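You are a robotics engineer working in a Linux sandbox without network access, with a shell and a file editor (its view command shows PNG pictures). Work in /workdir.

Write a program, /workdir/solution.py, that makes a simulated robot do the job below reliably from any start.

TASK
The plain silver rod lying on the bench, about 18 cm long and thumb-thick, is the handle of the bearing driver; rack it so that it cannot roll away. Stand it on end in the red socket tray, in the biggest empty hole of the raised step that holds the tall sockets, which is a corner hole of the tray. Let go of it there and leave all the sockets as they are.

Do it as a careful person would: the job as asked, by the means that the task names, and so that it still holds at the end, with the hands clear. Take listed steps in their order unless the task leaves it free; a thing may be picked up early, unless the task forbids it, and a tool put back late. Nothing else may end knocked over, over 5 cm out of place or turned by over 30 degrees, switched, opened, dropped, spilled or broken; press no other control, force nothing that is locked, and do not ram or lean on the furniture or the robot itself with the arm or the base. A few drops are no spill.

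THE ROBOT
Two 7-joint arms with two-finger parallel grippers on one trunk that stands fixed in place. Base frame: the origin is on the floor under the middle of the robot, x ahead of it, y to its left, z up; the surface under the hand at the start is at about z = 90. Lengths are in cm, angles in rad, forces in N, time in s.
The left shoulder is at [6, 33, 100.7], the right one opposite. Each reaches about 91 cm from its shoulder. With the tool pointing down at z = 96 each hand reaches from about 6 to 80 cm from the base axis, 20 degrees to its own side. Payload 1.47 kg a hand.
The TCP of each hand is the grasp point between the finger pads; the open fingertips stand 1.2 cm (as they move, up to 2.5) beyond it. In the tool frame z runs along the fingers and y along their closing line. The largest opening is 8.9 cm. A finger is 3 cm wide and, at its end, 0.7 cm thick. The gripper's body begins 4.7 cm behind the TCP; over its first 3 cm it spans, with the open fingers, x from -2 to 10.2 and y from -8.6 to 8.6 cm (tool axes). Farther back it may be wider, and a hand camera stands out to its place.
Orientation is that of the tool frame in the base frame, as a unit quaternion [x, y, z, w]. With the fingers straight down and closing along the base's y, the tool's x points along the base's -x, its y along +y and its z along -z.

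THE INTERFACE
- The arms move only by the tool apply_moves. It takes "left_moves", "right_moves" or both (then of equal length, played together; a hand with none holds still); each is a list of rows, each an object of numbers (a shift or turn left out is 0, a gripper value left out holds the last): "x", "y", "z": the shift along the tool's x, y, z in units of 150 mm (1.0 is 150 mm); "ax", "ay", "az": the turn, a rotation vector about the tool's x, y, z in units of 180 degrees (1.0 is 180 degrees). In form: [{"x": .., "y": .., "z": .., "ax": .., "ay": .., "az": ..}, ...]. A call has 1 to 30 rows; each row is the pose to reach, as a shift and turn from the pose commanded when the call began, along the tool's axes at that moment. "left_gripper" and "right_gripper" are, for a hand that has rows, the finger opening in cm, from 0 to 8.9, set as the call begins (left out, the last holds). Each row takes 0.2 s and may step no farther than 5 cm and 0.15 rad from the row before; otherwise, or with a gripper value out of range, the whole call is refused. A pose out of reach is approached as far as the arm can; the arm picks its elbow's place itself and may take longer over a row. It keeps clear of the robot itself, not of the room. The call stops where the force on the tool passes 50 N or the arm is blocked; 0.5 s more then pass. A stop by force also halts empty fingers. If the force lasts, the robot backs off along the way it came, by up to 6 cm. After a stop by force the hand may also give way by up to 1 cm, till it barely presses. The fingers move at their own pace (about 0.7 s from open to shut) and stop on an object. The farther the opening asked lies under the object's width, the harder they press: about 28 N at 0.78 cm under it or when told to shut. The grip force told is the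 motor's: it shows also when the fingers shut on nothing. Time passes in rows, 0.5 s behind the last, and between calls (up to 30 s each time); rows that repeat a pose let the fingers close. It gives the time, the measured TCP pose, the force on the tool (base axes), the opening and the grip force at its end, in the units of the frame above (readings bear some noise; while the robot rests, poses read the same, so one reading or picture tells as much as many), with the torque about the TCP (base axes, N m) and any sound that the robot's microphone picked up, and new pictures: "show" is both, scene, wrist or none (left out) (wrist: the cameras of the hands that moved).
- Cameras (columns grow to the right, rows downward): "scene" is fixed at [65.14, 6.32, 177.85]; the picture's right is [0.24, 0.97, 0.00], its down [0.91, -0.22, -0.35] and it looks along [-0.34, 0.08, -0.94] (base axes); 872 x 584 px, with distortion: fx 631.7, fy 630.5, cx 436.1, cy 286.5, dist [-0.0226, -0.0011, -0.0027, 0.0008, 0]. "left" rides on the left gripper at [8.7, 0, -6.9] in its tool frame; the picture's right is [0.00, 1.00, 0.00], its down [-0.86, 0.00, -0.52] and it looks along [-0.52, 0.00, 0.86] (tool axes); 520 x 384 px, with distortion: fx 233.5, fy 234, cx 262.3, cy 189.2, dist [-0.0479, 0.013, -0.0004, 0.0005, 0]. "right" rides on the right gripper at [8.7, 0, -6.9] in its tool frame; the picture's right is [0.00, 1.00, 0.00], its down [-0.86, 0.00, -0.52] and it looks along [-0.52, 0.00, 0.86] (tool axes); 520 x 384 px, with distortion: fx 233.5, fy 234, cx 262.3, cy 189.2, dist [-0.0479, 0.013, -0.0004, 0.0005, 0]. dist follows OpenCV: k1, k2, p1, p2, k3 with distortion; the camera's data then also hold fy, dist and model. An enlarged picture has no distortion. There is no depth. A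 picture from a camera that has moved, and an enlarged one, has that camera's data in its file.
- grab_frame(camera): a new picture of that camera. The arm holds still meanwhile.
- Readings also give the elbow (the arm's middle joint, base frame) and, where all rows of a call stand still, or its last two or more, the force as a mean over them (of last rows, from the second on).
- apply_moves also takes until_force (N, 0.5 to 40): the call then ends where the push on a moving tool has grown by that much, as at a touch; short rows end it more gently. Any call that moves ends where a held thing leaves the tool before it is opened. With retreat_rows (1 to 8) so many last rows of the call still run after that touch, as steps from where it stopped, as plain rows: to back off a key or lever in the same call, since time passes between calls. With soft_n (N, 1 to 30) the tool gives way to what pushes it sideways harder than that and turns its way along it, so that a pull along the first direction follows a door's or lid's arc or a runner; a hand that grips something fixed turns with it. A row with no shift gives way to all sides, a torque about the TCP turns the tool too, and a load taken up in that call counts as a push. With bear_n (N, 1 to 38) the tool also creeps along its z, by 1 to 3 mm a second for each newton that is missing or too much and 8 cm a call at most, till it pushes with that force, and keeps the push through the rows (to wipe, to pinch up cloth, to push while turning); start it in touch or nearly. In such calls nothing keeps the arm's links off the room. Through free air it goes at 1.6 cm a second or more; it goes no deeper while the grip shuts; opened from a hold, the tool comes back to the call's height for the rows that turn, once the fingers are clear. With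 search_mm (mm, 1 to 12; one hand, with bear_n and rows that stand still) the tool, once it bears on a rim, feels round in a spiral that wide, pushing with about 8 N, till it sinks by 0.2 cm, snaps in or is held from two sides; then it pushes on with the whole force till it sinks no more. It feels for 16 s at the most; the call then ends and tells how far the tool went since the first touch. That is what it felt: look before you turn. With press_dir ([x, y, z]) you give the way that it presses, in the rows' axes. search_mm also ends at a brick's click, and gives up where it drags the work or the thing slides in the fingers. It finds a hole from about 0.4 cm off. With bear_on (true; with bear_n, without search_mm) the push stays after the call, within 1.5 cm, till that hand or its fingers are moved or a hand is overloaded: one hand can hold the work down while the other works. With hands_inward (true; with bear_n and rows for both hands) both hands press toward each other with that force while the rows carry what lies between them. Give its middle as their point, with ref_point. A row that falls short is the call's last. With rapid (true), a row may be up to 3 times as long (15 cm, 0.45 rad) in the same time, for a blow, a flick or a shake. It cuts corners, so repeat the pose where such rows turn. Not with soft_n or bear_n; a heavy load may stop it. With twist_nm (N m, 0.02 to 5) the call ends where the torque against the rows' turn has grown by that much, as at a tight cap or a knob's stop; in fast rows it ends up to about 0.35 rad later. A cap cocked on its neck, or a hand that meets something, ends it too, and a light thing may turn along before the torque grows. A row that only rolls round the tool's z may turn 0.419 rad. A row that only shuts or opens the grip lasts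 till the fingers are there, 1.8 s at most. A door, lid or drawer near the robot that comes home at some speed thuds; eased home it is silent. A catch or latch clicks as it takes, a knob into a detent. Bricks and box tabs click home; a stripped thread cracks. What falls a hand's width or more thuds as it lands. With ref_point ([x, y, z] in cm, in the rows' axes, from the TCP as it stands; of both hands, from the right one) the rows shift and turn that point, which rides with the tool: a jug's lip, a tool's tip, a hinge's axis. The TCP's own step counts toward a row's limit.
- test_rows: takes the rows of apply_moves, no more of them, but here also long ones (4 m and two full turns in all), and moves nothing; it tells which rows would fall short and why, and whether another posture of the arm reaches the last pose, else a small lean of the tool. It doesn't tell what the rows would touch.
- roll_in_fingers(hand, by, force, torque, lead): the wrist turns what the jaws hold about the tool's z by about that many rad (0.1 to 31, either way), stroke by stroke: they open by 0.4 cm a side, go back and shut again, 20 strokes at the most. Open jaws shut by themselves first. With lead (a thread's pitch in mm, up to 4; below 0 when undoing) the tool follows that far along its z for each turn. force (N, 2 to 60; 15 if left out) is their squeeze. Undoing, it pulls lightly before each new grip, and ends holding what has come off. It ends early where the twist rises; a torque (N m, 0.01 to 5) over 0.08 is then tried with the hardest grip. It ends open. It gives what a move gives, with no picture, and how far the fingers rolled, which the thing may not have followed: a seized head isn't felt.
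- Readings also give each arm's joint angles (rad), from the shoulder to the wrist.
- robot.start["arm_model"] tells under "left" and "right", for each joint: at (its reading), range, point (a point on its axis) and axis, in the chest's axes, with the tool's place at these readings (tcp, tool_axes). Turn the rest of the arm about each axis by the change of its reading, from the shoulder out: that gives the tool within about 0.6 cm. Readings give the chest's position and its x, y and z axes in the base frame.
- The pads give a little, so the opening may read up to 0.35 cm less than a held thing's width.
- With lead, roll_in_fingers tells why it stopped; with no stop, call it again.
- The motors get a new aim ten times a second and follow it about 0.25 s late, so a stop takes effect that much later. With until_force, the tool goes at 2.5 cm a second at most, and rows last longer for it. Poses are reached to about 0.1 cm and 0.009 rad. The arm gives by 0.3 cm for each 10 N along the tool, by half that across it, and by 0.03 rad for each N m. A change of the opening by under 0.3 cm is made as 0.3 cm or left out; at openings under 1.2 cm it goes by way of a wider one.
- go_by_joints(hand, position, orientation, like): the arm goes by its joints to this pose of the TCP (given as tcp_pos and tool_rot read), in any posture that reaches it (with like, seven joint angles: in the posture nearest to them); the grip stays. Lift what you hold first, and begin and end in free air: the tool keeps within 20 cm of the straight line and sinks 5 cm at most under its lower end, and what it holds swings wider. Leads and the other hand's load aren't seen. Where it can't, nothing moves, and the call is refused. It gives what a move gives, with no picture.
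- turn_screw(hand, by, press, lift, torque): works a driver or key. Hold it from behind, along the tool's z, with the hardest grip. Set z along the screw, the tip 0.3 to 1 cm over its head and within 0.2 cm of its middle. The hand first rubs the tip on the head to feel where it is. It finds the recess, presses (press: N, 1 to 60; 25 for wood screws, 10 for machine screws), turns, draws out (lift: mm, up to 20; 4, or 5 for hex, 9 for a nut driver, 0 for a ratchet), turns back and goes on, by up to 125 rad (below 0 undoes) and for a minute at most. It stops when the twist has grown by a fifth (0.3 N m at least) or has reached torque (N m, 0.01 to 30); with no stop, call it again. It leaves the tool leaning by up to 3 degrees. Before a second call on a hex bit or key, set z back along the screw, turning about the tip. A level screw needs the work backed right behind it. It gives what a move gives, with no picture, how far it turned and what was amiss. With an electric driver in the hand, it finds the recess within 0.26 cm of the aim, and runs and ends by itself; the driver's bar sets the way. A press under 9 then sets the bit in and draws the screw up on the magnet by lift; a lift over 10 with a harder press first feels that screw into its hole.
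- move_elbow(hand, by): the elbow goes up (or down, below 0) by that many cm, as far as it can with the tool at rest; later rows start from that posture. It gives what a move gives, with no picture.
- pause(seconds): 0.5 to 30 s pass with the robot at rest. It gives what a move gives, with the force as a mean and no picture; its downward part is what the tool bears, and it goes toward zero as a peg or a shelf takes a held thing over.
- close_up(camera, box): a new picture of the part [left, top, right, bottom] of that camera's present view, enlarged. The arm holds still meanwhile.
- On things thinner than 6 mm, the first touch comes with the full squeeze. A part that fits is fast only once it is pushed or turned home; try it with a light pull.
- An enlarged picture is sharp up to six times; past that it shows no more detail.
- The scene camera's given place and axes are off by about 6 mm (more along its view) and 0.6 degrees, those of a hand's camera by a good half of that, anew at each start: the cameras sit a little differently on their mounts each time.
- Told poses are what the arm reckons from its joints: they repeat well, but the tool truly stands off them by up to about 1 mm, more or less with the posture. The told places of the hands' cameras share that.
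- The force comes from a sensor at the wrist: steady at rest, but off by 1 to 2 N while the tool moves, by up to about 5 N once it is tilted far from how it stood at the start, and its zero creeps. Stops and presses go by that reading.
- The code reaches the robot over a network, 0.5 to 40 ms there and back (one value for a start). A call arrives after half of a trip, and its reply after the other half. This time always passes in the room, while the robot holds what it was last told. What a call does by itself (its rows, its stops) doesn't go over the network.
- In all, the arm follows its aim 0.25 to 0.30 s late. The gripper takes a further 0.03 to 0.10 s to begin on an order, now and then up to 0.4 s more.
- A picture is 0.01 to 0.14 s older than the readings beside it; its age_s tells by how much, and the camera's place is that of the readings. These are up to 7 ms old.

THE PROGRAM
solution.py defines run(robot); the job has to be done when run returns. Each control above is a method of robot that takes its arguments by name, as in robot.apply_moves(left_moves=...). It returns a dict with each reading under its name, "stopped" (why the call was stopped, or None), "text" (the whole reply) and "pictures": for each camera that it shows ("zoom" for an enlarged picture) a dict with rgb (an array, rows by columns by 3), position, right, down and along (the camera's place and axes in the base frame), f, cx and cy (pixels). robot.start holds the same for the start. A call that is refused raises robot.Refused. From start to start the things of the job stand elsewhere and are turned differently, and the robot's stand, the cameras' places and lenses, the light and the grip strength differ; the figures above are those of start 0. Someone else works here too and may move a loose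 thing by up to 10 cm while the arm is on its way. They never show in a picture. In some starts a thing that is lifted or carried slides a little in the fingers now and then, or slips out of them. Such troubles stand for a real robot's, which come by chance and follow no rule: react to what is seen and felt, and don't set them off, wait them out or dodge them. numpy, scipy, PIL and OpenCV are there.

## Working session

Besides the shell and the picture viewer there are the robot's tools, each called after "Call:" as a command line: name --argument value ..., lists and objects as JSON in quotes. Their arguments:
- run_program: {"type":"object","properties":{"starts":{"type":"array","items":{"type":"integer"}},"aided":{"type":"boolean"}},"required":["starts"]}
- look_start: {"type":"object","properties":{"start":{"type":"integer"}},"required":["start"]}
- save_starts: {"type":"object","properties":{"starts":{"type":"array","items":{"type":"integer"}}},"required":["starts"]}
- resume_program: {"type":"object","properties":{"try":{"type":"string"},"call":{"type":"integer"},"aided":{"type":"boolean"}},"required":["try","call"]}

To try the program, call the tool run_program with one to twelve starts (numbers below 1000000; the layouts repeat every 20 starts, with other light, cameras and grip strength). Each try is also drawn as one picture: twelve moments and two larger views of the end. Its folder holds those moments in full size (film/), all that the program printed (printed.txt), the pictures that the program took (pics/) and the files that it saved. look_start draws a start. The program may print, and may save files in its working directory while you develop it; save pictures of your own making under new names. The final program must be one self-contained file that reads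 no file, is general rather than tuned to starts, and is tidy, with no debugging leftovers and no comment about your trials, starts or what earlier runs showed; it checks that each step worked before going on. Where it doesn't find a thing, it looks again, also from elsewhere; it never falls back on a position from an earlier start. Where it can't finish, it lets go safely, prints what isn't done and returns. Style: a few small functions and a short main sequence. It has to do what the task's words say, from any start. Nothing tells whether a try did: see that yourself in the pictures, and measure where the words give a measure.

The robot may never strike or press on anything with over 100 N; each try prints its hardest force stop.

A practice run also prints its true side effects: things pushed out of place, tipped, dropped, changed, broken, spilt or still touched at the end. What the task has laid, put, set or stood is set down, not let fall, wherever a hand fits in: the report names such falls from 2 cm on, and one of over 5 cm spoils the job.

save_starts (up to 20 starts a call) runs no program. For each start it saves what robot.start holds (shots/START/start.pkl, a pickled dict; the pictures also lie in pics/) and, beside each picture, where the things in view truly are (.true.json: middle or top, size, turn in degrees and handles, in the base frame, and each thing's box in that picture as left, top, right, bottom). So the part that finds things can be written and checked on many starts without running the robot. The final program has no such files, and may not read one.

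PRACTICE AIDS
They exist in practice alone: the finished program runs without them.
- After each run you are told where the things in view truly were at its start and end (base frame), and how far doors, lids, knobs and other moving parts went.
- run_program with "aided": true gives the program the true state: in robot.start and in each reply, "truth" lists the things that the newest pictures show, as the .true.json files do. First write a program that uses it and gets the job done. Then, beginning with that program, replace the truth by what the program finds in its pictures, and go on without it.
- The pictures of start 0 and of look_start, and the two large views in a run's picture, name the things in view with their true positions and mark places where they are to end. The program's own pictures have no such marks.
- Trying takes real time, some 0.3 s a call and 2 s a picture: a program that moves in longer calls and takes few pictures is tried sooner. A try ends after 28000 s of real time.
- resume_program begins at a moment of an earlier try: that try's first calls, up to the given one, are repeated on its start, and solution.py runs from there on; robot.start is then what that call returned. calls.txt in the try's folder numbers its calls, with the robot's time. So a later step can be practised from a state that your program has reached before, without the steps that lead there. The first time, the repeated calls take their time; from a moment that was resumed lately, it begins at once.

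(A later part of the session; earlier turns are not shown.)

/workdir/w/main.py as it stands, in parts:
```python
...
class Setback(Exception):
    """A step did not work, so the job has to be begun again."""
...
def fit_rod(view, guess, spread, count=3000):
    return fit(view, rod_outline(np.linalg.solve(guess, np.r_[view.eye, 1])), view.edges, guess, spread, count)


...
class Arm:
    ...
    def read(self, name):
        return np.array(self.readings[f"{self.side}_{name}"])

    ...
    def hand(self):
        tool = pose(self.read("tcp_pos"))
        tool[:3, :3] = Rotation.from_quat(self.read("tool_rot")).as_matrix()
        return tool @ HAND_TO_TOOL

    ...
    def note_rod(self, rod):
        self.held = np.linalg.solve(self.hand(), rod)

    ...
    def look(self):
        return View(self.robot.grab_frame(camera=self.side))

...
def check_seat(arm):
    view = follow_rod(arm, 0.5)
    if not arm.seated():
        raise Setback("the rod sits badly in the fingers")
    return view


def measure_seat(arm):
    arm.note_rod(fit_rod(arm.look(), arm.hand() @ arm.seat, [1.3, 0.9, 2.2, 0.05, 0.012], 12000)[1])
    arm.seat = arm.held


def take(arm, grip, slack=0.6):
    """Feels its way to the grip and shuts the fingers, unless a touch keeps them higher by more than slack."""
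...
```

```bash
cd /workdir && wc -l w/main.py && cat w/main.py | sed -n 1,420p
```

```text
671 w/main.py
"""Stands the silver driver handle on end in the big corner hole of the red socket tray.

Lengths are in cm, and a pose is a 4x4 matrix in the base frame.
Rod frame: origin in its middle, x toward the thin spigot. The flat end is its foot.
Tray frame: origin in the mouth of the goal hole, x along the raised step, y toward the low step.
Hand frame: origin at the TCP, x toward the camera's side, z back along the fingers.
A stance is a hand's [x, y, z, yaw, pitch]; at pitch 0 the fingers point straight down.
"""
from contextlib import suppress
from itertools import product

import cv2
import numpy as np
from scipy.spatial.transform import Rotation

BENCH = 90.0
OPEN = 5.5
ATTEMPTS = 40
UPRIGHT = np.pi / 2
UP = np.array([0.0, 0, 1])
RAISE = np.array([0.0, 0, 1, 0, 0])
HAND_TO_TOOL = np.diag([1.0, -1, -1, 1])
CELL = 0.3  # pixel size of the plan views in which things are searched

ROD_PROFILE = np.array([[-9.2, 1.19], [5.5, 1.19], [7.34, 0.845], [7.34, 0.47], [9.2, 0.47]])  # x, radius
TRAY_HEIGHT = 3.8
HOLE_DEPTH = 3.5
TRAY_HOLES = np.array([  # the empty ones: x, y, z, radius
    [0, 0, 0, 1.82], [3.82, 0, 0, 1.76], [7.48, -0.05, 0, 1.64], [10.8, -0.2, 0, 1.42],
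    [-0.99, 3.87, -2.15, 0.88], [20.75, 3.46, -2.2, 1.48], [24.2, 3.27, -2.2, 1.7],
    [27.98, 3.19, -2.2, 1.79], [31.99, 2.94, -2.2, 1.87]])
TRAY_EDGES = np.array([
    [[-1.5, -2.42, 0], [11, -2.42, 0]], [[-2.06, -2, 0], [-2.06, 2, 0]],
    [[-2.08, 2.8, -2.25], [-2.08, 5.2, -2.25]], [[-1.5, 5.8, -3.35], [33, 5.8, -3.35]],
    [[34.1, 1, -2.3], [34.1, 5, -2.3]]])


class Setback(Exception):
    """A step did not work, so the job has to be begun again."""


# ---------------------------------------------------------------- geometry

def pose(position=(0, 0, 0), yaw=0.0, pitch=0.0):
    out = np.eye(4)
    out[:3, :3] = Rotation.from_euler("ZY", [yaw, -pitch]).as_matrix()
    out[:3, 3] = position
    return out


def heading(yaw):
    return np.array([np.cos(yaw), np.sin(yaw), 0.0])


def unwrap(angle, near):
    return near + (angle - near + np.pi) % (2 * np.pi) - np.pi


def foot(rod):
    return rod[:3, 3] + ROD_PROFILE[0, 0] * rod[:3, 0]


def both_ways(rod):
    return rod, rod @ pose(yaw=np.pi)


def lying(thing, height=ROD_PROFILE[0, 1]):
    """The pose made level, at that height over the bench."""
    return pose([*thing[:2, 3], BENCH + height], np.arctan2(thing[1, 0], thing[0, 0]))


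def seat_at(along, short, lean):
    """The rod's pose in a hand that leans toward the spigot, its TCP that far along the rod and short of its axis."""
    return np.linalg.inv(pose([along, 0, short], pitch=-np.radians(lean)))


def stance_for(held, place, yaw, rise):
    """The stance that has the foot of a rod (held: its pose in the hand) at place, its axis rising by rise."""
    pitch = max(rise - np.arctan2(held[2, 0], held[0, 0]), -0.45)  # any less, and the gripper's body hangs too low
    return np.r_[place - foot(pose(yaw=yaw, pitch=pitch) @ held), yaw, pitch]


# ---------------------------------------------------------------- seeing

def blur(image, sigma):
    return cv2.GaussianBlur(image, (0, 0), sigma)


class View:
    """An undistorted picture with its projection, its colour maps and its edges, coarse to fine."""

    def __init__(self, reply):
        [picture] = reply["pictures"].values()
        fx, fy, distortion = picture["f"], picture.get("fy", picture["f"]), picture.get("dist", [0] * 5)
        lens = np.array([[fx, 0, picture["cx"]], [0, fy, picture["cy"]], [0, 0, 1]])
        self.size = picture["rgb"].shape[1::-1]
        maps = cv2.initUndistortRectifyMap(lens, np.array(distortion, float), None, lens, self.size, cv2.CV_32FC1)
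        self.rgb = np.float32(cv2.remap(picture["rgb"], *maps, cv2.INTER_LINEAR, borderMode=cv2.BORDER_REPLICATE))
        self.eye = np.array(picture["position"], float)
        axes = np.array([picture["right"], picture["down"], picture["along"]])
        self.projection = lens @ np.c_[axes, -axes @ self.eye]
        r, g, b = cv2.split(blur(self.rgb, 1.0))
        self.red = np.clip((r - np.maximum(g, 0.8 * b) - np.maximum(g - b, 0)) / (r + 20) * 6 - 0.6, 0, 1)
        self.blue = np.clip((b - np.maximum(r, g)) / (b + 20) * 6 - 0.6, 0, 1)
        self.edges = [self.edge_field(sigma) for sigma in (3.0, 1.6, 0.9)]

    def edge_field(self, sigma):
        """Edge directions as double-angle vectors, weighted by how far they stand out from their surroundings."""
        smooth = blur(np.log(self.rgb + 25), min(sigma, 1.2))
        gx, gy = cv2.Sobel(smooth, -1, 1, 0, scale=1 / 8), cv2.Sobel(smooth, -1, 0, 1, scale=1 / 8)
        xx, yy, xy = (gx * gx).sum(2), (gy * gy).sum(2), (gx * gy).sum(2)
        size = np.sqrt(xx + yy) + 1e-9
        field = 2 * np.dstack([yy - xx, -2 * xy]) / (size * (size + 2 * blur(size, 3.0) + 0.01))[..., None]
        return blur(field, sigma) * sigma ** 0.5 if sigma > 1 else field

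    def pixels(self, poses, points):
        p = (self.projection @ poses).astype(np.float32) @ np.c_[points, np.ones(len(points))].T.astype(np.float32)
        return (p[:, :2] / np.maximum(p[:, 2:], 0.01)).transpose(1, 0, 2)

    def support(self, field, poses, strokes):
        """For each pose, how well the strokes of an outline lie along edges."""
        start, end = self.pixels(poses, strokes[:, 0]), self.pixels(poses, strokes[:, 1])
        du, dv = end - start
        seen = cv2.remap(field, *(start + end) / 2, cv2.INTER_LINEAR)
        return ((seen[..., 0] * (du * du - dv * dv) + seen[..., 1] * 2 * du * dv) / (du * du + dv * dv + 1e-6)).mean(1)


def strokes_of(lines):
    return np.concatenate([np.stack([line[:-1], line[1:]], 1) for line in lines])


def rod_outline(eye):
    """The rod's flanks and rims as seen from eye, a point in its frame."""
    distance, facing = np.hypot(eye[1], eye[2]), np.arctan2(eye[2], eye[1])

    def surface(x, radius, angle):
        return np.stack(np.broadcast_arrays(x, radius * np.cos(facing + angle), radius * np.sin(facing + angle)), -1)

    lines = []
    for (x0, r0), (x1, r1), count in zip(ROD_PROFILE[[0, 1, 3]], ROD_PROFILE[[1, 2, 4]], (17, 5, 6)):
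        grazing = np.arccos(np.clip((r0 + (r1 - r0) / (x1 - x0) * (eye[0] - x0)) / distance, -0.9, 0.9))
        lines += [surface(np.linspace(x0, x1, count), np.linspace(r0, r1, count), side * grazing) for side in (1, -1)]
    base, shoulder, tip = ROD_PROFILE[[0, 2, 4]]
    lines += [surface(*rim, np.linspace(-1.3, 1.3, count)) for rim, count in ((base, 11), (shoulder, 9), (tip, 7))]
    if eye[0] > shoulder[0] + 0.5:
        lines += [surface(*shoulder, side * np.linspace(1.7, 2.45, 4)) for side in (1, -1)]
    if eye[0] > tip[0] + 0.5:
        lines.append(surface(*tip, np.pi + np.linspace(-1.3, 1.3, 7)))
    return strokes_of(lines)


def tray_outline():
    ring = np.array([heading(angle) for angle in np.linspace(0, 2 * np.pi, 17)])
    rims = [hole[:3] + hole[3] * ring for hole in TRAY_HOLES]
    return strokes_of(rims + [np.linspace(*edge, 9) for edge in TRAY_EDGES])


def fit(view, strokes, fields, guess, spread, count):
    """(score, pose) of an outline's best match within spread of guess: shifts along x, y, z, turns about y, z."""
    rng, spread = np.random.default_rng(0), np.array(spread)
    trials = np.r_[np.zeros((1, 5)), rng.uniform(-1, 1, (count, 5)) * spread]
    jitter = np.minimum(spread / 2, [0.3, 0.2, 0.25, 0.03, 0.02])
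    for level in (0, 0, 0, 0, 1, 1, 1, 2, 2, 2, 2):
        moves = np.tile(np.eye(4), (len(trials), 1, 1))
        moves[:, :3, 3] = trials[:, :3]
        moves[:, :3, :3] = Rotation.from_rotvec(np.insert(trials[:, 3:], 0, 0, axis=1)).as_matrix()
        scores = view.support(fields[level], guess @ moves, strokes)
        best = trials[np.argsort(-scores)[:24]]
        a, b, c = best[rng.integers(0, len(best), (3, 300))]
        shake = rng.normal(size=(300, 5)) * jitter * rng.random((300, 1)) + (b - c) * rng.choice([0, 0.4], (300, 1))
        trials, jitter = np.r_[best, np.clip(a + shake, -spread, spread)], jitter * 0.8
    return scores.max(), guess @ moves[scores.argmax()]


def fit_rod(view, guess, spread, count=3000):
    return fit(view, rod_outline(np.linalg.solve(guess, np.r_[view.eye, 1])), view.edges, guess, spread, count)


def fit_head(view, guess, spread):
    """Fits the rod by its spigot's end alone, which shows well however it has slid or swung in the fingers."""
    strokes, head = rod_outline(np.linalg.solve(guess, np.r_[view.eye, 1])), np.array([6.0, 0, 0])
    score, found = fit(view, strokes[strokes[:, 0, 0] > 3] - head, view.edges, guess @ pose(head), spread, 2000)
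    return score, found @ pose(-head)


def fit_tray(view, guess, spread, count=8000):
    near_red = cv2.dilate(view.red, np.ones((7, 7)))[..., None]
    return fit(view, tray_outline(), [field * near_red for field in view.edges], guess, spread, count)


def best_of(fits):
    return max(fits, key=lambda found: found[0], default=(0, None))


def search(view, image, rate, height, angles, reach=70):
    """The best few (rating, pose) that rate gives to plan views of the bench, turned by each of the angles."""
    cells = np.array([[CELL, 0, -reach], [0, CELL, -reach], [0, 0, 0], [0, 0, 1]])
    size, found, distinct = int(2 * reach / CELL), [], []
    for angle in np.radians(angles):
        grid = pose([55, 0, BENCH + height], angle) @ cells
        rating = rate(cv2.warpPerspective(image, view.projection @ grid, (size, size),
                                          flags=cv2.INTER_LINEAR | cv2.WARP_INVERSE_MAP))
        for _ in range(3):
            _, top, _, cell = cv2.minMaxLoc(rating)
            found.append((top, pose((grid @ [*cell, 1])[:3], angle)))
            cv2.circle(rating, cell, int(6 / CELL), -9, -1)
    for top, at in sorted(found, key=lambda entry: -entry[0]):
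        if len(distinct) < 3 and all(np.linalg.norm((at - other)[:3, 3]) > 7 for _, other in distinct):
            distinct.append((top, at))
    return distinct


def rate_streak(plan):
    """High on a bright, unpainted streak as long and wide as the rod."""
    light, paint = cv2.split(plan)
    patch = cv2.blur(light, (7, 3))
    ridge = np.clip(patch - np.maximum(np.roll(patch, 7, 0), np.roll(patch, -7, 0)), -0.3, 0.5)
    ridge[cv2.erode(light, np.ones((15, 3))) == 0] = 0
    beyond = np.maximum(cv2.blur(ridge, (11, 1)), 0)
    overrun = np.roll(beyond, 40, 1) + np.roll(beyond, -40, 1)
    return cv2.blur(ridge, (57, 1)) - 0.3 * overrun - cv2.blur(paint, (57, 3))


def rate_red_box(plan):
    """High where red fills the tray's footprint and stays out of a margin round it."""
    def red_within(margin):
        size, anchor = (np.array([36, 8.2]) + 2 * margin) / CELL, (np.array([2, 2.4]) + margin) / CELL
        return cv2.boxFilter(plan, -1, size.astype(int), anchor=anchor.astype(int), normalize=False,
                             borderType=cv2.BORDER_CONSTANT)
    return 2.5 * red_within(0) - 1.5 * red_within(2)


def find_tray(robot, camera):
    view = View(robot.grab_frame(camera=camera))
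    spots = search(view, view.red - 0.1, rate_red_box, TRAY_HEIGHT - 1.3, range(0, 360, 4))
    score, tray = best_of(fit_tray(view, lying(spot, TRAY_HEIGHT), [3, 2.5, 2, 0.01, 0.09], 16000) for _, spot in spots)
    return lying(tray, TRAY_HEIGHT) if score > 0.25 else None


def find_rod(robot, camera):
    view, fits = View(robot.grab_frame(camera=camera)), []
    maps = np.dstack([np.log(blur(view.rgb, 0.8).min(2) + 20), view.red + view.blue])
    for streak, spot in search(view, maps, rate_streak, 1.5, range(0, 180, 3)):
        if streak > 0.3:
            corners = view.pixels(spot[None], [[x, y, 0] for x in (-13, 13) for y in (-6, 6)])[:, 0]
            box = np.clip([corners.min(1), corners.max(1)], 0, view.size).astype(int).ravel().tolist()
            close_up = View(robot.close_up(camera=camera, box=box))
            score, rod = best_of(fit_rod(close_up, lying(way), [3, 1, 2, 0, 0.07], 12000) for way in both_ways(spot))
            fits.append((score + streak, lying(rod)))
    score, rod = best_of(fits)
    return rod if score > 0.79 else None


# ---------------------------------------------------------------- moving

class Arm:
    def __init__(self, robot, side, readings):
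        self.robot, self.side, self.readings = robot, side, readings
        self.sign = 1 if side == "left" else -1
        self.shoulder = np.array([6.0, 33.0 * self.sign, 100.7])
        self.seat = None  # the rod's pose in the hand as it was taken
        self.held = None  # and as it was last seen

    def read(self, name):
        return np.array(self.readings[f"{self.side}_{name}"])

    def bearing(self, point):
        return np.arctan2(point[1] - self.shoulder[1], point[0] - self.shoulder[0])

    def hand(self):
        tool = pose(self.read("tcp_pos"))
        tool[:3, :3] = Rotation.from_quat(self.read("tool_rot")).as_matrix()
        return tool @ HAND_TO_TOOL

    def rod(self):
        return self.hand() @ self.held

    def note_rod(self, rod):
        self.held = np.linalg.solve(self.hand(), rod)

    def seated(self):
        return np.linalg.norm(foot(self.held) - foot(self.seat)) < 2

    def stance(self):
        """The present stance, its yaw counted the way the wrist is wound."""
        hand, (twist, bend, roll) = self.hand(), self.read("joint angles")[4:]
        wound = self.bearing(hand[:3, 3]) + self.sign * (roll + twist * np.cos(bend))
        yaw, pitch = np.arctan2(-hand[0, 1], hand[1, 1]), np.arctan2(hand[2, 0], hand[2, 2])
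        return np.r_[hand[:3, 3], unwrap(yaw, wound), pitch]

    def path(self, stances, step, turn):
        path = [self.stance()]
        for stance in stances:
            change = stance - path[-1]
            count = int(max(np.linalg.norm(change[:3]) / step, np.linalg.norm(change[3:]) / turn)) + 1
            path += list(np.linspace(path[-1], stance, count + 1)[1:])
        return path[1:]

    def moves(self, path):
        back, turn, rows = np.linalg.inv(self.hand() @ HAND_TO_TOOL), np.zeros(3), []
        for stance in path:
            move = back @ pose(stance[:3], *stance[3:]) @ HAND_TO_TOOL
            short = Rotation.from_matrix(move[:3, :3]).as_rotvec()
            long = short * (1 - 2 * np.pi / (np.linalg.norm(short) + 1e-9))
            turn = short if np.linalg.norm(short - turn) <= np.linalg.norm(long - turn) else long
            rows.append(dict(zip(("x", "y", "z", "ax", "ay", "az"), np.r_[move[:3, 3] / 15, turn / np.pi].tolist())))
        return {f"{self.side}_moves": rows}

    def reaches(self, *stances):
        return "fall short" not in self.robot.test_rows(**self.moves(self.path(stances, 20, 0.6)))["text"]

    def go(self, *stances, step=4.0, touch=None):
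        """Moves through the stances. With touch (N) it stops at a contact and tells so; other stops are setbacks."""
        path, guard = self.path(stances, step, 0.125), {"until_force": touch} if touch else {}
        for first in range(0, len(path), 24):
            part = path[first:first + 24]
            self.readings.update(self.robot.apply_moves(**self.moves(part), **guard))
            if self.readings["stopped"] and touch:
                return True
            if self.readings["stopped"] or np.abs(self.hand() - pose(part[-1][:3], *part[-1][3:])).max() > 0.9:
                raise Setback(self.readings["stopped"] or "the hand fell short of its aim")
        return False

    def grip(self, width):
        order = {f"{self.side}_moves": [{"x": 0}], f"{self.side}_gripper": width}
        self.readings.update(self.robot.apply_moves(**order))

    def holds(self):
        """Whether the fingers are shut on something, once they have come to rest."""
        for _ in range(4):
            self.readings.update(self.robot.pause(seconds=0.5))
            if self.read("gripper_force") > 10:
                break
        return 0.6 < self.read("gripper_width") < 2.9

    def look(self):
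        return View(self.robot.grab_frame(camera=self.side))

    def drawn_back(self, stance, height):
        """The stance raised by height, and drawn toward the shoulder so that it stays in reach."""
        return stance + np.r_[height * (UP - 0.5 * heading(self.bearing(stance))), 0, 0]

    def park(self):
        place, here = np.array([32.0, 45.0 * self.sign, 120.0]), self.stance()
        if np.linalg.norm(here[:3] - place) > 2:
            self.grip(OPEN)
            self.go(self.drawn_back(here, np.clip(BENCH + 22 - here[2], 0, 12)), np.r_[place, self.bearing(place), 0])


# ---------------------------------------------------------------- the job

def locate(robot, arms, find, name):
    """Looks for a thing with the scene camera and, failing that, with each hand's camera from above."""
    found = find(robot, "scene")
    for arm in arms:
        if found is None:
            arm.go(np.array([45, 18 * arm.sign, 122, 0, 0.7]))
            found = find(robot, arm.side)
            arm.park()
    if found is None:
        raise Setback(f"the {name} is not to be seen")
    return found


def free_spot(tray):
    """A place over the open bench, off the tray's near corner."""
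    return (tray @ [-14, 14, 0, 1])[:3]


def approach(arm, tray):
    """The hand's yaw at the tray: off the arm's own line, on which the wrist would twist into its stops."""
    yaw = arm.bearing(tray[:3, 3])
    return yaw + 0.22 * np.sign(heading(yaw + np.pi / 2) @ tray[:3, 0])


def lookout(arm, tray):
    """Where the upright rod's foot waits, clear of the tray, so that the camera sees the hole past the fingers."""
    yaw = approach(arm, tray)
    aside = heading(yaw + np.pi / 2)
    return tray[:3, 3] + UP - 10 * heading(yaw) - 9.5 * np.sign(aside @ tray[:3, 0]) * aside


def standing_spot(arm, tray):
    return lookout(arm, tray) - 8 * tray[:3, 0]


def tipping(arm, held, tray):
    """Stances that tip the rod almost upright, its foot low over the free bench off the tray's end."""
    yaw = approach(arm, tray)
    places = np.linspace(free_spot(tray) - 10 * heading(yaw), standing_spot(arm, tray), 4, endpoint=False)
    return [stance_for(held, place, yaw, rise) for place, rise in zip(places, np.radians([15, 34, 53, 72]))]


def fetching(grip, goal):
    """Stances that lift the rod and bring it to goal; it is swung round only there, where there is room."""
    return grip + 4 * RAISE, np.r_[goal[:3], np.clip(grip[3], goal[3] - 2.6, goal[3] + 2.6), goal[4]], goal


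def gripping(arm, rod, near=None):
    """The stance that has the lying rod in the hand's seat, wound as little as may be from the yaw near."""
    yaw = unwrap(np.arctan2(rod[1, 0], rod[0, 0]), arm.bearing(rod[:3, 3]) if near is None else near)
    return stance_for(arm.seat, foot(lying(rod)), yaw, 0)


def overlooking(arm, grip):
    """Stances that bring the hand down to where its camera has the whole rod in view."""
    over = grip + [0, 0, 8, 0, 0.3]
    return arm.drawn_back(over, 8), over


def choose_arm(arms, rod, tray, along, leans):
    """The arm that reaches a grip that far along the rod, with the first of the leans (degrees) that will do."""
    nearest_first = sorted(arms, key=lambda arm: np.linalg.norm(arm.shoulder - rod[:3, 3]))
    for spare, lean, arm in product((2, 0), leans, nearest_first):
        arm.seat = seat_at(along, 1.75, lean)
        grip = gripping(arm, rod)
        beyond = grip + np.r_[4 * UP + spare * heading(arm.bearing(grip)), 0, 0]
        if arm.reaches(*overlooking(arm, grip), beyond, grip, *fetching(grip, tipping(arm, arm.seat, tray)[0])):
            return arm
    raise Setback("the rod is out of reach")
```

```bash
cd /workdir && sed -n 420,680p w/main.py; cat w/devtail.py; cat w/fault2.py; cat w/brief.sh
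```

```text
    raise Setback("the rod is out of reach")


def close_in(arm, rod):
    """Brings the open fingers just over the rod; gives the grip's stance if the rod is there, spigot ahead."""
    grip = gripping(arm, rod)
    arm.go(*overlooking(arm, grip))
    _, rod = fit_rod(arm.look(), rod, [3, 3, 0.7, 0, 0.12], 12000)
    arm.go(gripping(arm, rod, grip[3]) + 3.5 * RAISE, step=0.95, touch=6)
    view = arm.look()
    (score, rod), (reverse, _) = (fit_rod(view, lying(way), [1.5, 1, 0.9, 0.02, 0.06], 6000) for way in both_ways(rod))
    return gripping(arm, rod, grip[3]) if score > max(0.44, reverse) else None


def follow_rod(arm, play):
    """Looks where the rod sits in the hand: within play of where it was, unless it clearly has slid or swung."""
    if not arm.holds():
        raise Setback("the rod is not in the hand")
    view, seat = arm.look(), arm.hand() @ arm.seat
    score, _ = fit_head(view, arm.rod(), [0.5, 0.15, 0.5, 0.05, 0.006])
    other, moved = best_of(fit_head(view, seat @ pose(pitch=swing) @ pose([-slide, 0, 0]), [1.2, 0.15, 1.3, 0.2, 0.006])
                           for slide in range(-2, 7, 2) for swing in (-0.35, 0, 0.35, 0.7))
    if other > score + 0.2 or not arm.seated():
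        arm.note_rod(moved)
        play = 0.8
    if arm.seated():
        arm.note_rod(fit_rod(view, arm.rod(), play * np.array([1, 0.3, 0.8, 0.08, 0.012]))[1])
    return view


def check_seat(arm):
    view = follow_rod(arm, 0.5)
    if not arm.seated():
        raise Setback("the rod sits badly in the fingers")
    return view


def measure_seat(arm):
    arm.note_rod(fit_rod(arm.look(), arm.hand() @ arm.seat, [1.3, 0.9, 2.2, 0.05, 0.012], 12000)[1])
    arm.seat = arm.held


def take(arm, grip, slack=0.6):
    """Feels its way to the grip and shuts the fingers, unless a touch keeps them higher by more than slack."""
    if arm.go(grip, step=0.5, touch=6):
        if arm.stance()[2] > grip[2] + slack:
            raise Setback("something is under the fingers")
        arm.go(arm.stance() + 0.3 * RAISE)
    arm.grip(0)


def pick(arms, rod, tray):
    """Takes the rod by its middle and gives the arm that holds it. The hand leans toward the spigot, on its
    camera's side, so that it stays off the bench once the rod is tipped upright."""
    for guess in both_ways(rod):
        arm = choose_arm(arms, guess, tray, 1, (15, 7, -5, -20))
        grip = close_in(arm, guess)
        if grip is not None:
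            break
        arm.park()
    else:
        raise Setback("the rod is no longer where it was seen")
    take(arm, grip)
    measure_seat(arm)
    check_seat(arm)
    return arm


def pull_clear(arms, rod, tray):
    """Takes a rod that lies between or on other things by its end nearer the free spot, and draws it out."""
    outward = free_spot(tray) - rod[:3, 3]

    def end_first(rod):
        return min(both_ways(rod), key=lambda way: way[:3, 0] @ outward)

    arm = choose_arm(arms, end_first(rod), tray, -8.4, (-5, -20))
    grip = gripping(arm, end_first(rod))
    arm.go(*overlooking(arm, grip + 2 * RAISE))
    view = arm.look()
    score, rod = best_of(fit_rod(view, lying(way, height), [4, 4, spread, tilt, 0.2], 24000) for way in both_ways(rod)
                         for height, spread, tilt in ((1.2, 0.8, 0.03), (3, 1.5, 0.35), (6, 2, 0.35)))
    if score < 0.35:
        raise Setback("the rod is not made out from close by")
    rod = end_first(rod)
    grip, aloft = gripping(arm, rod, grip[3]), max(foot(rod)[2] - lying(rod)[2, 3], 0)
    arm.go(grip + (aloft + 4) * RAISE)
    take(arm, grip, aloft + 0.6)
    if arm.holds():
        lifted = arm.stance() + RAISE
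        pull = np.r_[max(outward @ heading(grip[3]), -12) * heading(grip[3]), 0, 0]
        arm.go(lifted, lifted + pull, grip + pull, step=0.5, touch=10)


def upright_at(arm, place, tray):
    """The stance that holds the rod upright with its foot at place."""
    stance = stance_for(arm.held, place, approach(arm, tray), UPRIGHT)
    if not np.radians(50) < stance[4] < np.radians(88):
        raise Setback("the rod cannot be stood up from this grip")
    return stance


def bring_upright(arm, tray):
    way = tipping(arm, arm.held, tray)
    arm.go(*fetching(arm.stance(), way[0]), step=2)
    upright = upright_at(arm, standing_spot(arm, tray), tray)
    arm.go(*way[1:], step=2)
    arm.go(upright, step=0.95, touch=8)


def lift_foot(arm, tray):
    """The stance straight above the present one in which the foot clears the tray's raised step."""
    return arm.stance() + max(tray[2, 3] + 1 - foot(arm.rod())[2], 0) * RAISE


def off_hole(point, tray):
    return np.linalg.norm(point[:2] - tray[:2, 3])


def sight_tray(arm, tray):
    """Measures rod and tray in one picture from the lookout, so that the camera's own error drops out."""
    check_seat(arm)
    if foot(arm.rod())[2] < tray[2, 3]:
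        arm.go(lift_foot(arm, tray), step=2)
        check_seat(arm)
    arm.go(upright_at(arm, lookout(arm, tray), tray), step=0.95, touch=4)
    view = check_seat(arm)
    score, seen = best_of([fit_tray(view, tray, [3.2, 3.2, 0.8, 0.02, 0.06]),
                           fit_tray(view, tray, [11, 11, 0.8, 0.02, 0.5], 20000)])
    return seen if score > 0.25 else None


def lower_into_hole(arm, tray):
    """Feels the way over the hole, corrects by sight and lowers the rod; tells if it stands on the hole's floor."""
    arm.go(upright_at(arm, tray[:3, 3] + UP, tray), step=0.95, touch=4)
    _, tray = fit_tray(follow_rod(arm, 0.15), tray, [0.5, 0.5, 0.4, 0.01, 0.015], 2000)
    if foot(arm.rod())[2] < tray[2, 3] + 0.2:
        return False
    above = upright_at(arm, tray[:3, 3] + UP, tray)
    touched = arm.go(above, above - 6.5 * RAISE, step=0.5, touch=5)
    follow_rod(arm, 0.15)
    rod = np.linalg.solve(tray, arm.rod())
    x, y, z = foot(rod)
    return touched and np.hypot(x, y) < 1.2 and abs(z + HOLE_DEPTH) < 0.9 and rod[2, 0] > np.cos(0.1)


def set_down(arm, tray):
    """Stands a rod that has slid in the fingers on its foot, but not on the tray's top; gives its likely pose."""
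    if arm.holds():
        follow_rod(arm, 0.5)
        place = foot(arm.rod())
        if place[2] > tray[2, 3] - 2 and off_hole(place, tray) > 0.9:
            arm.go(lift_foot(arm, tray), upright_at(arm, standing_spot(arm, tray), tray), step=2)
            follow_rod(arm, 0.5)
        if arm.rod()[2, 0] < np.cos(0.08):
            arm.go(upright_at(arm, foot(arm.rod()) + 0.3 * UP, tray), step=0.5, touch=6)
        arm.go(arm.stance() - 8 * RAISE, step=0.5, touch=6)
    height = tray[2, 3] - HOLE_DEPTH - ROD_PROFILE[0, 0]
    return pose([*arm.rod()[:2, 3], height], approach(arm, tray), UPRIGHT)


def let_go(arm, rod, spread):
    """Opens the hand and draws it back; gives the rod as it stays standing, within spread of where it is expected."""
    here = arm.stance()
    arm.grip(OPEN)
    arm.go(here + np.r_[4 * UP - 9 * heading(here[3]), 0, 0], step=2)
    score, rod = fit_rod(arm.look(), rod, spread, 8000)
    if score < 0.38:
        raise Setback("the rod is not seen standing")
    return rod


def take_standing(arm, rod, tray):
    arm.seat, yaw = seat_at(1, 1, 15), approach(arm, tray)
    grip = stance_for(arm.seat, foot(rod), yaw, UPRIGHT)
    arm.go(grip - np.r_[6 * heading(yaw), 0, 0], step=2)
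    take(arm, grip)
    if not arm.holds():
        raise Setback("the rod is not in the hand")
    measure_seat(arm)


def insert(arm, tray):
    """Leaves the rod standing in the hole. If it slides in the fingers on the way, it is set down and taken anew."""
    for _ in range(12):
        try:
            seen = sight_tray(arm, tray)
            if seen is None:
                break
            tray = seen
            if np.linalg.norm(foot(arm.rod()) - lookout(arm, tray)) > 2 or not lower_into_hole(arm, tray):
                continue
            expected, spread = arm.rod(), [0.6, 0.8, 0.8, 0.1, 0.08]
        except Setback as reason:
            print(f"Setting the rod down: {reason}.")
            expected, spread = set_down(arm, tray), [0.3, 3, 3, 0, 0]
        rod = let_go(arm, expected, spread)
        if off_hole(rod[:3, 3], tray) < 2.5:  # the hole is the only place to stand that near
            return
        take_standing(arm, rod, tray)
    raise Setback("the way into the hole is not found")


def lay_down(arm, tray):
    """Lays the rod on the free spot beside the tray, if the hand still has it."""
    with suppress(Setback):
        follow_rod(arm, 0.5)
        way = tipping(arm, arm.held, tray)
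        level = stance_for(arm.held, foot(pose(way[0][:3], *way[0][3:]) @ arm.held), way[0][3], 0.06)
        way_back = [stance for stance in way[::-1] if stance[4] < arm.stance()[4] + 0.3]
        arm.go(lift_foot(arm, tray), *way_back, level, step=2)
    if arm.holds():
        arm.go(arm.stance() - 12 * RAISE, step=1, touch=6)


def rack_rod(robot, arms):
    tray = locate(robot, arms, find_tray, "red tray")
    rod = locate(robot, arms, find_rod, "rod")
    try:
        arm = pick(arms, rod, tray)
    except Setback:
        clear_hands(robot, arms)
        if np.linalg.norm(locate(robot, arms, find_rod, "rod")[:2, 3] - rod[:2, 3]) < 2.5:
            pull_clear(arms, rod, tray)
        raise
    try:
        bring_upright(arm, tray)
        insert(arm, tray)
    except (Setback, robot.Refused):
        lay_down(arm, tray)
        raise


def clear_hands(robot, arms):
    for arm in sorted(arms, key=lambda arm: arm.stance()[2]):
        with suppress(Setback, robot.Refused):
            arm.park()


def run(robot):
    readings = dict(robot.start)
    arms = [Arm(robot, side, readings) for side in ("left", "right")]
    clear_hands(robot, arms)
    for _ in range(ATTEMPTS):
        try:
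            rack_rod(robot, arms)
            print("Done: the rod stands in the corner hole of the red tray.")
            return
        except (Setback, robot.Refused) as reason:
            print(f"Setback: {reason}.")
        finally:
            clear_hands(robot, arms)
    print("Not done: the rod has not been stood in the red tray.")


# ======== development wrapper
import pickle, sys, time
_LOG = open("log.txt", "w"); _DATA = []; _S = {"t": 0, "rod": None, "hole": None}
def _log(*a): print("%6.1f" % _S["t"], *a, file=_LOG, flush=True)
def _thing(r, name):
    for t in r.get("truth") or []:
        if name in t["name"]: return t
class _Proxy:
    def __init__(s, robot): s.r = robot; s.start = robot.start; s.Refused = robot.Refused; s.n = 0
    def __getattr__(s, name):
        def call(**kw):
            r = getattr(s.r, name)(**kw); s.n += 1; _S["t"] = r.get("t", _S["t"]); _S["n"] = s.n
            _S["rod"] = _thing(r, "handle") or _S["rod"]; _S["hole"] = _thing(r, "hole") or _S["hole"]
            side = "left" if "left_moves" in kw else "right"
            if name == "apply_moves":
                _log("#%d" % s.n, side, len(kw[side + "_moves"]), {k: v for k, v in kw.items() if "moves" not in k}, r[side + "_tcp_pos"], "F", r[side + "_contact_force"], "q", np.round(r[side + "_joint angles"][4:], 1), "w", r[side + "_gripper_width"], r[side + "_gripper_force"], (r["stopped"] or "")[:70], _S["rod"] and _S["rod"]["centre"] or "", "SOUND " + r["text"][-150:] if "thud" in r["text"] else "")
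            elif name == "test_rows": _log("#%d" % s.n, "test", side, r["text"][:150])
            elif name in ("grab_frame", "close_up"):
                _log("#%d" % s.n, name, kw, _S["rod"] and (_S["rod"]["centre"], _S["rod"]["yaw"], _S["rod"]["tilt"]) or "")
                _DATA.append(dict(n=s.n, call=name, cam=kw["camera"], pictures=r["pictures"], rod=_thing(r, "handle"), hole=_thing(r, "hole"), fits=[], where=[sys._getframe(k).f_code.co_name for k in (1, 2, 3)]))
            return r
        return call
_fit = fit
def fit(view, strokes, fields, guess, spread, count):
    score, P = _fit(view, strokes, fields, guess, spread, count)
    kind = sys._getframe(1).f_code.co_name
    _DATA[-1]["fits"].append((kind, guess, np.array(spread), count, score, P))
    if kind != "fit_head":
        _log("      ", kind, "%.2f" % score, np.round(P[:3, 3], 2), "yaw %.1f rise %.1f" % (np.degrees(np.arctan2(P[1, 0], P[0, 0])), np.degrees(np.arcsin(min(P[2, 0], 1)))), "moved", np.round(np.linalg.solve(guess, P)[:3, 3], 2))
    return score, P
_follow = follow_rod
def follow_rod(arm, play):
    v = _follow(arm, play)
    _log("       follow", "tight %.2f wide %.2f" % (_DATA[-1]["fits"][0][4], max(f[4] for f in _DATA[-1]["fits"][1:21])), "held", np.round(arm.held[:3, 3], 2), "%.1f" % np.degrees(np.arcsin(arm.held[2, 0])), "foot", np.round(foot(arm.rod()), 2), "rise %.1f" % np.degrees(np.arcsin(min(arm.rod()[2, 0], 1))))
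    _DATA[-1].update(hand=arm.hand(), held=arm.held, seat=arm.seat)
    return v
_search = search
def search(*a, **k):
    out = _search(*a, **k); _log("       search", [(round(t, 2), np.round(p[:2, 3]).tolist()) for t, p in out]); return out
_print = print
def print(*a, **k):
    _print(*a, **k)
    if "file" not in k: _log("PRINT", *a)
_run = run
def run(robot):
    try: _run(_Proxy(robot))
    finally: pickle.dump(_DATA, open("data.pkl", "wb"))


# ======== injected setbacks over the tray (development only)
_lower = lower_into_hole
_OFFS = [(-2.0, 0.5, 1), (0, 0, 1)]
def lower_into_hole(arm, tray):
    if _OFFS:
        arm.go(upright_at(arm, (tray @ [*_OFFS.pop(0), 1])[:3], tray), step=0.95, touch=4)
        raise Setback("injected")
    return _lower(arm, tray)
grep -vE "test |search|close_up|fit_rod|_gripper': 5.5" $1/log.txt | sed -E "s/stopped in row ([0-9]+) \((left|right) hand\): the (force on the tool changed|held thing left)[^[]*/STOP\1 \3 /; s/grab_frame \{'camera': '([a-z]+)'\}/\1/; s/\{'until_force': ([0-9]+)\}/uf\1/; s/ w [0-9.]+ [0-9.]+ / /; s/ +/ /g; s/'(left|right)_gripper'/g/" | cut -c1-170
```

```bash
cd /workdir && cp w/main.py w/main_v4.py && python - <<'E'
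p='w/main.py'; s=open(p).read()
s=s.replace('''def measure_seat(arm):
    arm.note_rod(fit_rod(arm.look(), arm.hand() @ arm.seat, [1.3, 0.9, 2.2, 0.05, 0.012], 12000)[1])''','''def measure_seat(arm, depth):
    """Looks how the rod has come to sit in the hand, up to depth farther in or out than was meant."""
    arm.note_rod(fit_rod(arm.look(), arm.hand() @ arm.seat, [1.3, 0.9, depth, 0.05, 0.012], 12000)[1])''')
s=s.replace('''    take(arm, grip)
    measure_seat(arm)
    check_seat(arm)''','''    take(arm, grip)
    measure_seat(arm, 0.9)
    check_seat(arm)''')
s=s.replace('''        raise Setback("the rod is not in the hand")
    measure_seat(arm)''','''        raise Setback("the rod is not in the hand")
    measure_seat(arm, 2.2)''')
open(p,'w').write(s)
E
grep -n "measure_seat" w/main.py; grep -n -A2 "def measure_seat\|1.3, 0.9" w/main_v3.py w/main_v2.py | head -20
cat w/main.py w/devtail.py w/fault2.py > solution.py; grep -n "^ATTEMPTS" solution.py; ls runs | tail -3
```

```text
457:def measure_seat(arm, depth):
484:    measure_seat(arm, 0.9)
599:    measure_seat(arm, 2.2)
w/main_v3.py:440:def measure_seat(arm):
w/main_v3.py:441:    _, rod = fit_rod(arm.look(), arm.hand() @ arm.seat, [1.3, 0.9, 0.9, 0.05, 0.012], 8000)
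w/main_v3.py-442-    arm.seat = arm.held = np.linalg.solve(arm.hand(), rod)
w/main_v3.py-443-
--
w/main_v2.py:442:    _, rod = fit_rod(arm.look(), arm.hand() @ arm.seat, [1.3, 0.9, 0.9, 0.05, 0.012], 8000)
w/main_v2.py-443-    arm.seat = arm.held = np.linalg.solve(arm.hand(), rod)
w/main_v2.py-444-    follow_rod(arm, 0.5)
18:ATTEMPTS = 40
036_start5
037_start16
038_start16
```

Call:
run_program --starts '[16,31002,2012,5]' --aided true

```text
start 16: the program ran to its end; ended at 171 s after 105 calls; force stops 0; side effects: none; picture: runs/039_start16/film.png
truly, at the start (base frame, cm): driver handle middle [35.2, -30.4, 91.2], turned -139.0 degrees; red tray back row 1 hole top [62.7, 7.3, 90.4], turned -105.0 degrees; short socket middle [59.3, 9.4, 91.7], turned -111.0 degrees; short socket middle [59.9, 11.4, 91.7], turned -131.0 degrees; short socket middle [60.4, 13.4, 91.7], turned -107.0 degrees; short socket middle [61.0, 15.5, 91.7], turned -139.0 degrees; short socket middle [61.8, 17.6, 91.8], turned -35.0 degrees; short socket middle [62.5, 20.0, 91.8], turned -109.0 degrees; small drive adapter middle [68.7, 0.5, 91.7], turned -64.0 degrees; large drive adapter middle [69.3, 2.6, 92.2], turned -62.0 degrees; short socket middle [63.3, 22.6, 91.8], turned -105.0 degrees; short socket middle [70.1, 4.5, 91.7], turned -152.0 degrees; short socket middle [70.6, 6.5, 91.7], turned 16.0 degrees; deep socket middle [66.9, 20.8, 93.5], turned -85.0 degrees; short socket middle [71.2, 8.7, 91.7], turned 66.0 degrees; short socket middle [64.1, 25.4, 91.8], turned -103.0 degrees
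truly, at the end (base frame, cm): driver handle middle [63.1, 7.6, 99.6], turned -17.0 degrees; red tray back row 1 hole top [62.7, 7.3, 90.4], turned -105.0 degrees; tester hex middle [45.3, -53.8, 95.0], turned to 0.0 degrees (shut 0.0, open 60.0); red peak pointer middle [49.8, -51.7, 94.6], turned to 0.0 degrees (shut 0.0, open 62.0)
truly, parts that move: tester hex turns from 0 (shut) to 60 (open) degrees: 0 at the start, 0 to 0 on the way, 0 at the end; red peak pointer turns from 0 (shut) to 62 (open) degrees: 0 at the start, 0 to 0 on the way, 0 at the end
Setback: stopped in row 4 (right hand): the held thing left the tool; the commanded pose is now the measured one.
Setting the rod down: injected.
Setting the rod down: injected.
Done: the rod stands in the corner hole of the red tray.

start 31002: the program ran to its end; ended at 130 s after 78 calls; force stops 0; side effects: none; picture: runs/039_start31002/film.png
truly, at the start (base frame, cm): driver handle middle [48.1, -19.7, 91.2], turned 115.0 degrees; red tray back row 1 hole top [67.7, 2.3, 90.4], turned -105.0 degrees; short socket middle [64.3, 4.4, 91.7], turned -111.0 degrees; short socket middle [64.9, 6.4, 91.7], turned -131.0 degrees; short socket middle [65.4, 8.4, 91.7], turned -107.0 degrees; short socket middle [66.0, 10.5, 91.7], turned -139.0 degrees; short socket middle [66.8, 12.6, 91.8], turned -35.0 degrees; short socket middle [67.5, 15.0, 91.8], turned -109.0 degrees; short socket middle [68.3, 17.6, 91.8], turned -105.0 degrees; short socket middle [69.1, 20.4, 91.8], turned -103.0 degrees; deep socket middle [71.9, 15.8, 93.5], turned -85.0 degrees; socket tray middle [70.4, 18.2, 91.9], turned -105.0 degrees; deep socket middle [72.8, 18.5, 93.5], turned -113.0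 degrees; deep socket middle [73.7, 21.2, 93.5], turned -83.0 degrees; deep socket middle [74.4, 23.6, 93.5], turned 65.0 degrees; large drive adapter middle [74.3, -2.5, 92.2], turned -62.0 degrees
truly, at the end (base frame, cm): driver handle middle [67.8, 2.4, 99.6], turned -17.0 degrees; red tray back row 1 hole top [67.7, 2.3, 90.4], turned -105.0 degrees
truly, parts that move: tester hex turns from 0 (shut) to 60 (open) degrees: 0 at the start, 0 to 0 on the way, 0 at the end; red peak pointer turns from 0 (shut) to 62 (open) degrees: 0 at the start, 0 to 0 on the way, 0 at the end
Setting the rod down: injected.
Setting the rod down: the rod sits badly in the fingers.
Setting the rod down: injected.
Done: the rod stands in the corner hole of the red tray.

start 2012: the program ran to its end; ended at 111 s after 62 calls; force stops 0; side effects: none; picture: runs/039_start2012/film.png
truly, at the start (base frame, cm): driver handle middle [41.9, 7.3, 91.2], turned 99.0 degrees; red tray back row 1 hole top [72.7, 7.3, 90.4], turned -105.0 degrees
truly, at the end (base frame, cm): driver handle middle [72.4, 7.3, 99.6], turned -78.0 degrees; red tray back row 1 hole top [72.7, 7.3, 90.4], turned -105.0 degrees
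truly, parts that move: tester hex turns from 0 (shut) to 60 (open) degrees: 0 at the start, 0 to 0 on the way, 0 at the end; red peak pointer turns from 0 (shut) to 62 (open) degrees: 0 at the start, 0 to 0 on the way, 0 at the end
Setting the rod down: injected.
Setting the rod down: injected.
Done: the rod stands in the corner hole of the red tray.

start 5: the program ran to its end; ended at 178 s after 117 calls; force stops 0; side effects: none; picture: runs/039_start5/film.png
truly, at the start (base frame, cm): driver handle middle [45.1, -4.5, 91.2], turned -87.0 degrees; red tray back row 1 hole top [67.7, 12.3, 90.4], turned -105.0 degrees; short socket middle [64.3, 14.4, 91.7], turned -111.0 degrees; short socket middle [64.9, 16.4, 91.7], turned -131.0 degrees; short socket middle [65.4, 18.4, 91.7], turned -107.0 degrees; short socket middle [66.0, 20.5, 91.7], turned -139.0 degrees; short socket middle [66.8, 22.6, 91.8], turned -35.0 degrees; short socket middle [67.5, 25.0, 91.8], turned -109.0 degrees; short socket middle [68.3, 27.6, 91.8], turned -105.0 degrees; short socket middle [69.1, 30.4, 91.8], turned -103.0 degrees; deep socket middle [71.9, 25.8, 93.5], turned -85.0 degrees; socket tray middle [70.4, 28.2, 91.9], turned -105.0 degrees; deep socket middle [72.8, 28.5, 93.5], turned -113.0 degrees
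truly, at the end (base frame, cm): driver handle middle [67.6, 12.4, 99.6], turned -11.0 degrees; red tray back row 1 hole top [67.7, 12.3, 90.4], turned -105.0 degrees; tester hex middle [50.3, -48.8, 95.0], turned to 0.0 degrees (shut 0.0, open 60.0); red peak pointer middle [54.8, -46.7, 94.6], turned to 0.0 degrees (shut 0.0, open 62.0)
truly, parts that move: tester hex turns from 0 (shut) to 60 (open) degrees: 0 at the start, 0 to 0 on the way, 0 at the end; red peak pointer turns from 0 (shut) to 62 (open) degrees: 0 at the start, 0 to 0 on the way, 0 at the end
Setback: stopped in row 15 (right hand): the held thing left the tool; the commanded pose is now the measured one.
Setback: stopped in row 5 (left hand): the held thing left the tool; the commanded pose is now the measured one.
Setting the rod down: the rod sits badly in the fingers.
Setting the rod down: injected.
Setting the rod down: injected.
Done: the rod stands in the corner hole of the red tray.
```

```bash
cd /workdir && cp w/main.py solution.py && cp w/main.py w/main_v5.py && python -m pyflakes solution.py 2>&1 | head; awk 'length>120' solution.py | wc -l; md5sum solution.py
```

```text
python3.13: No module named pyflakes
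0
532e5d1f87fe0e8227dcadefbc90157e  solution.py
```

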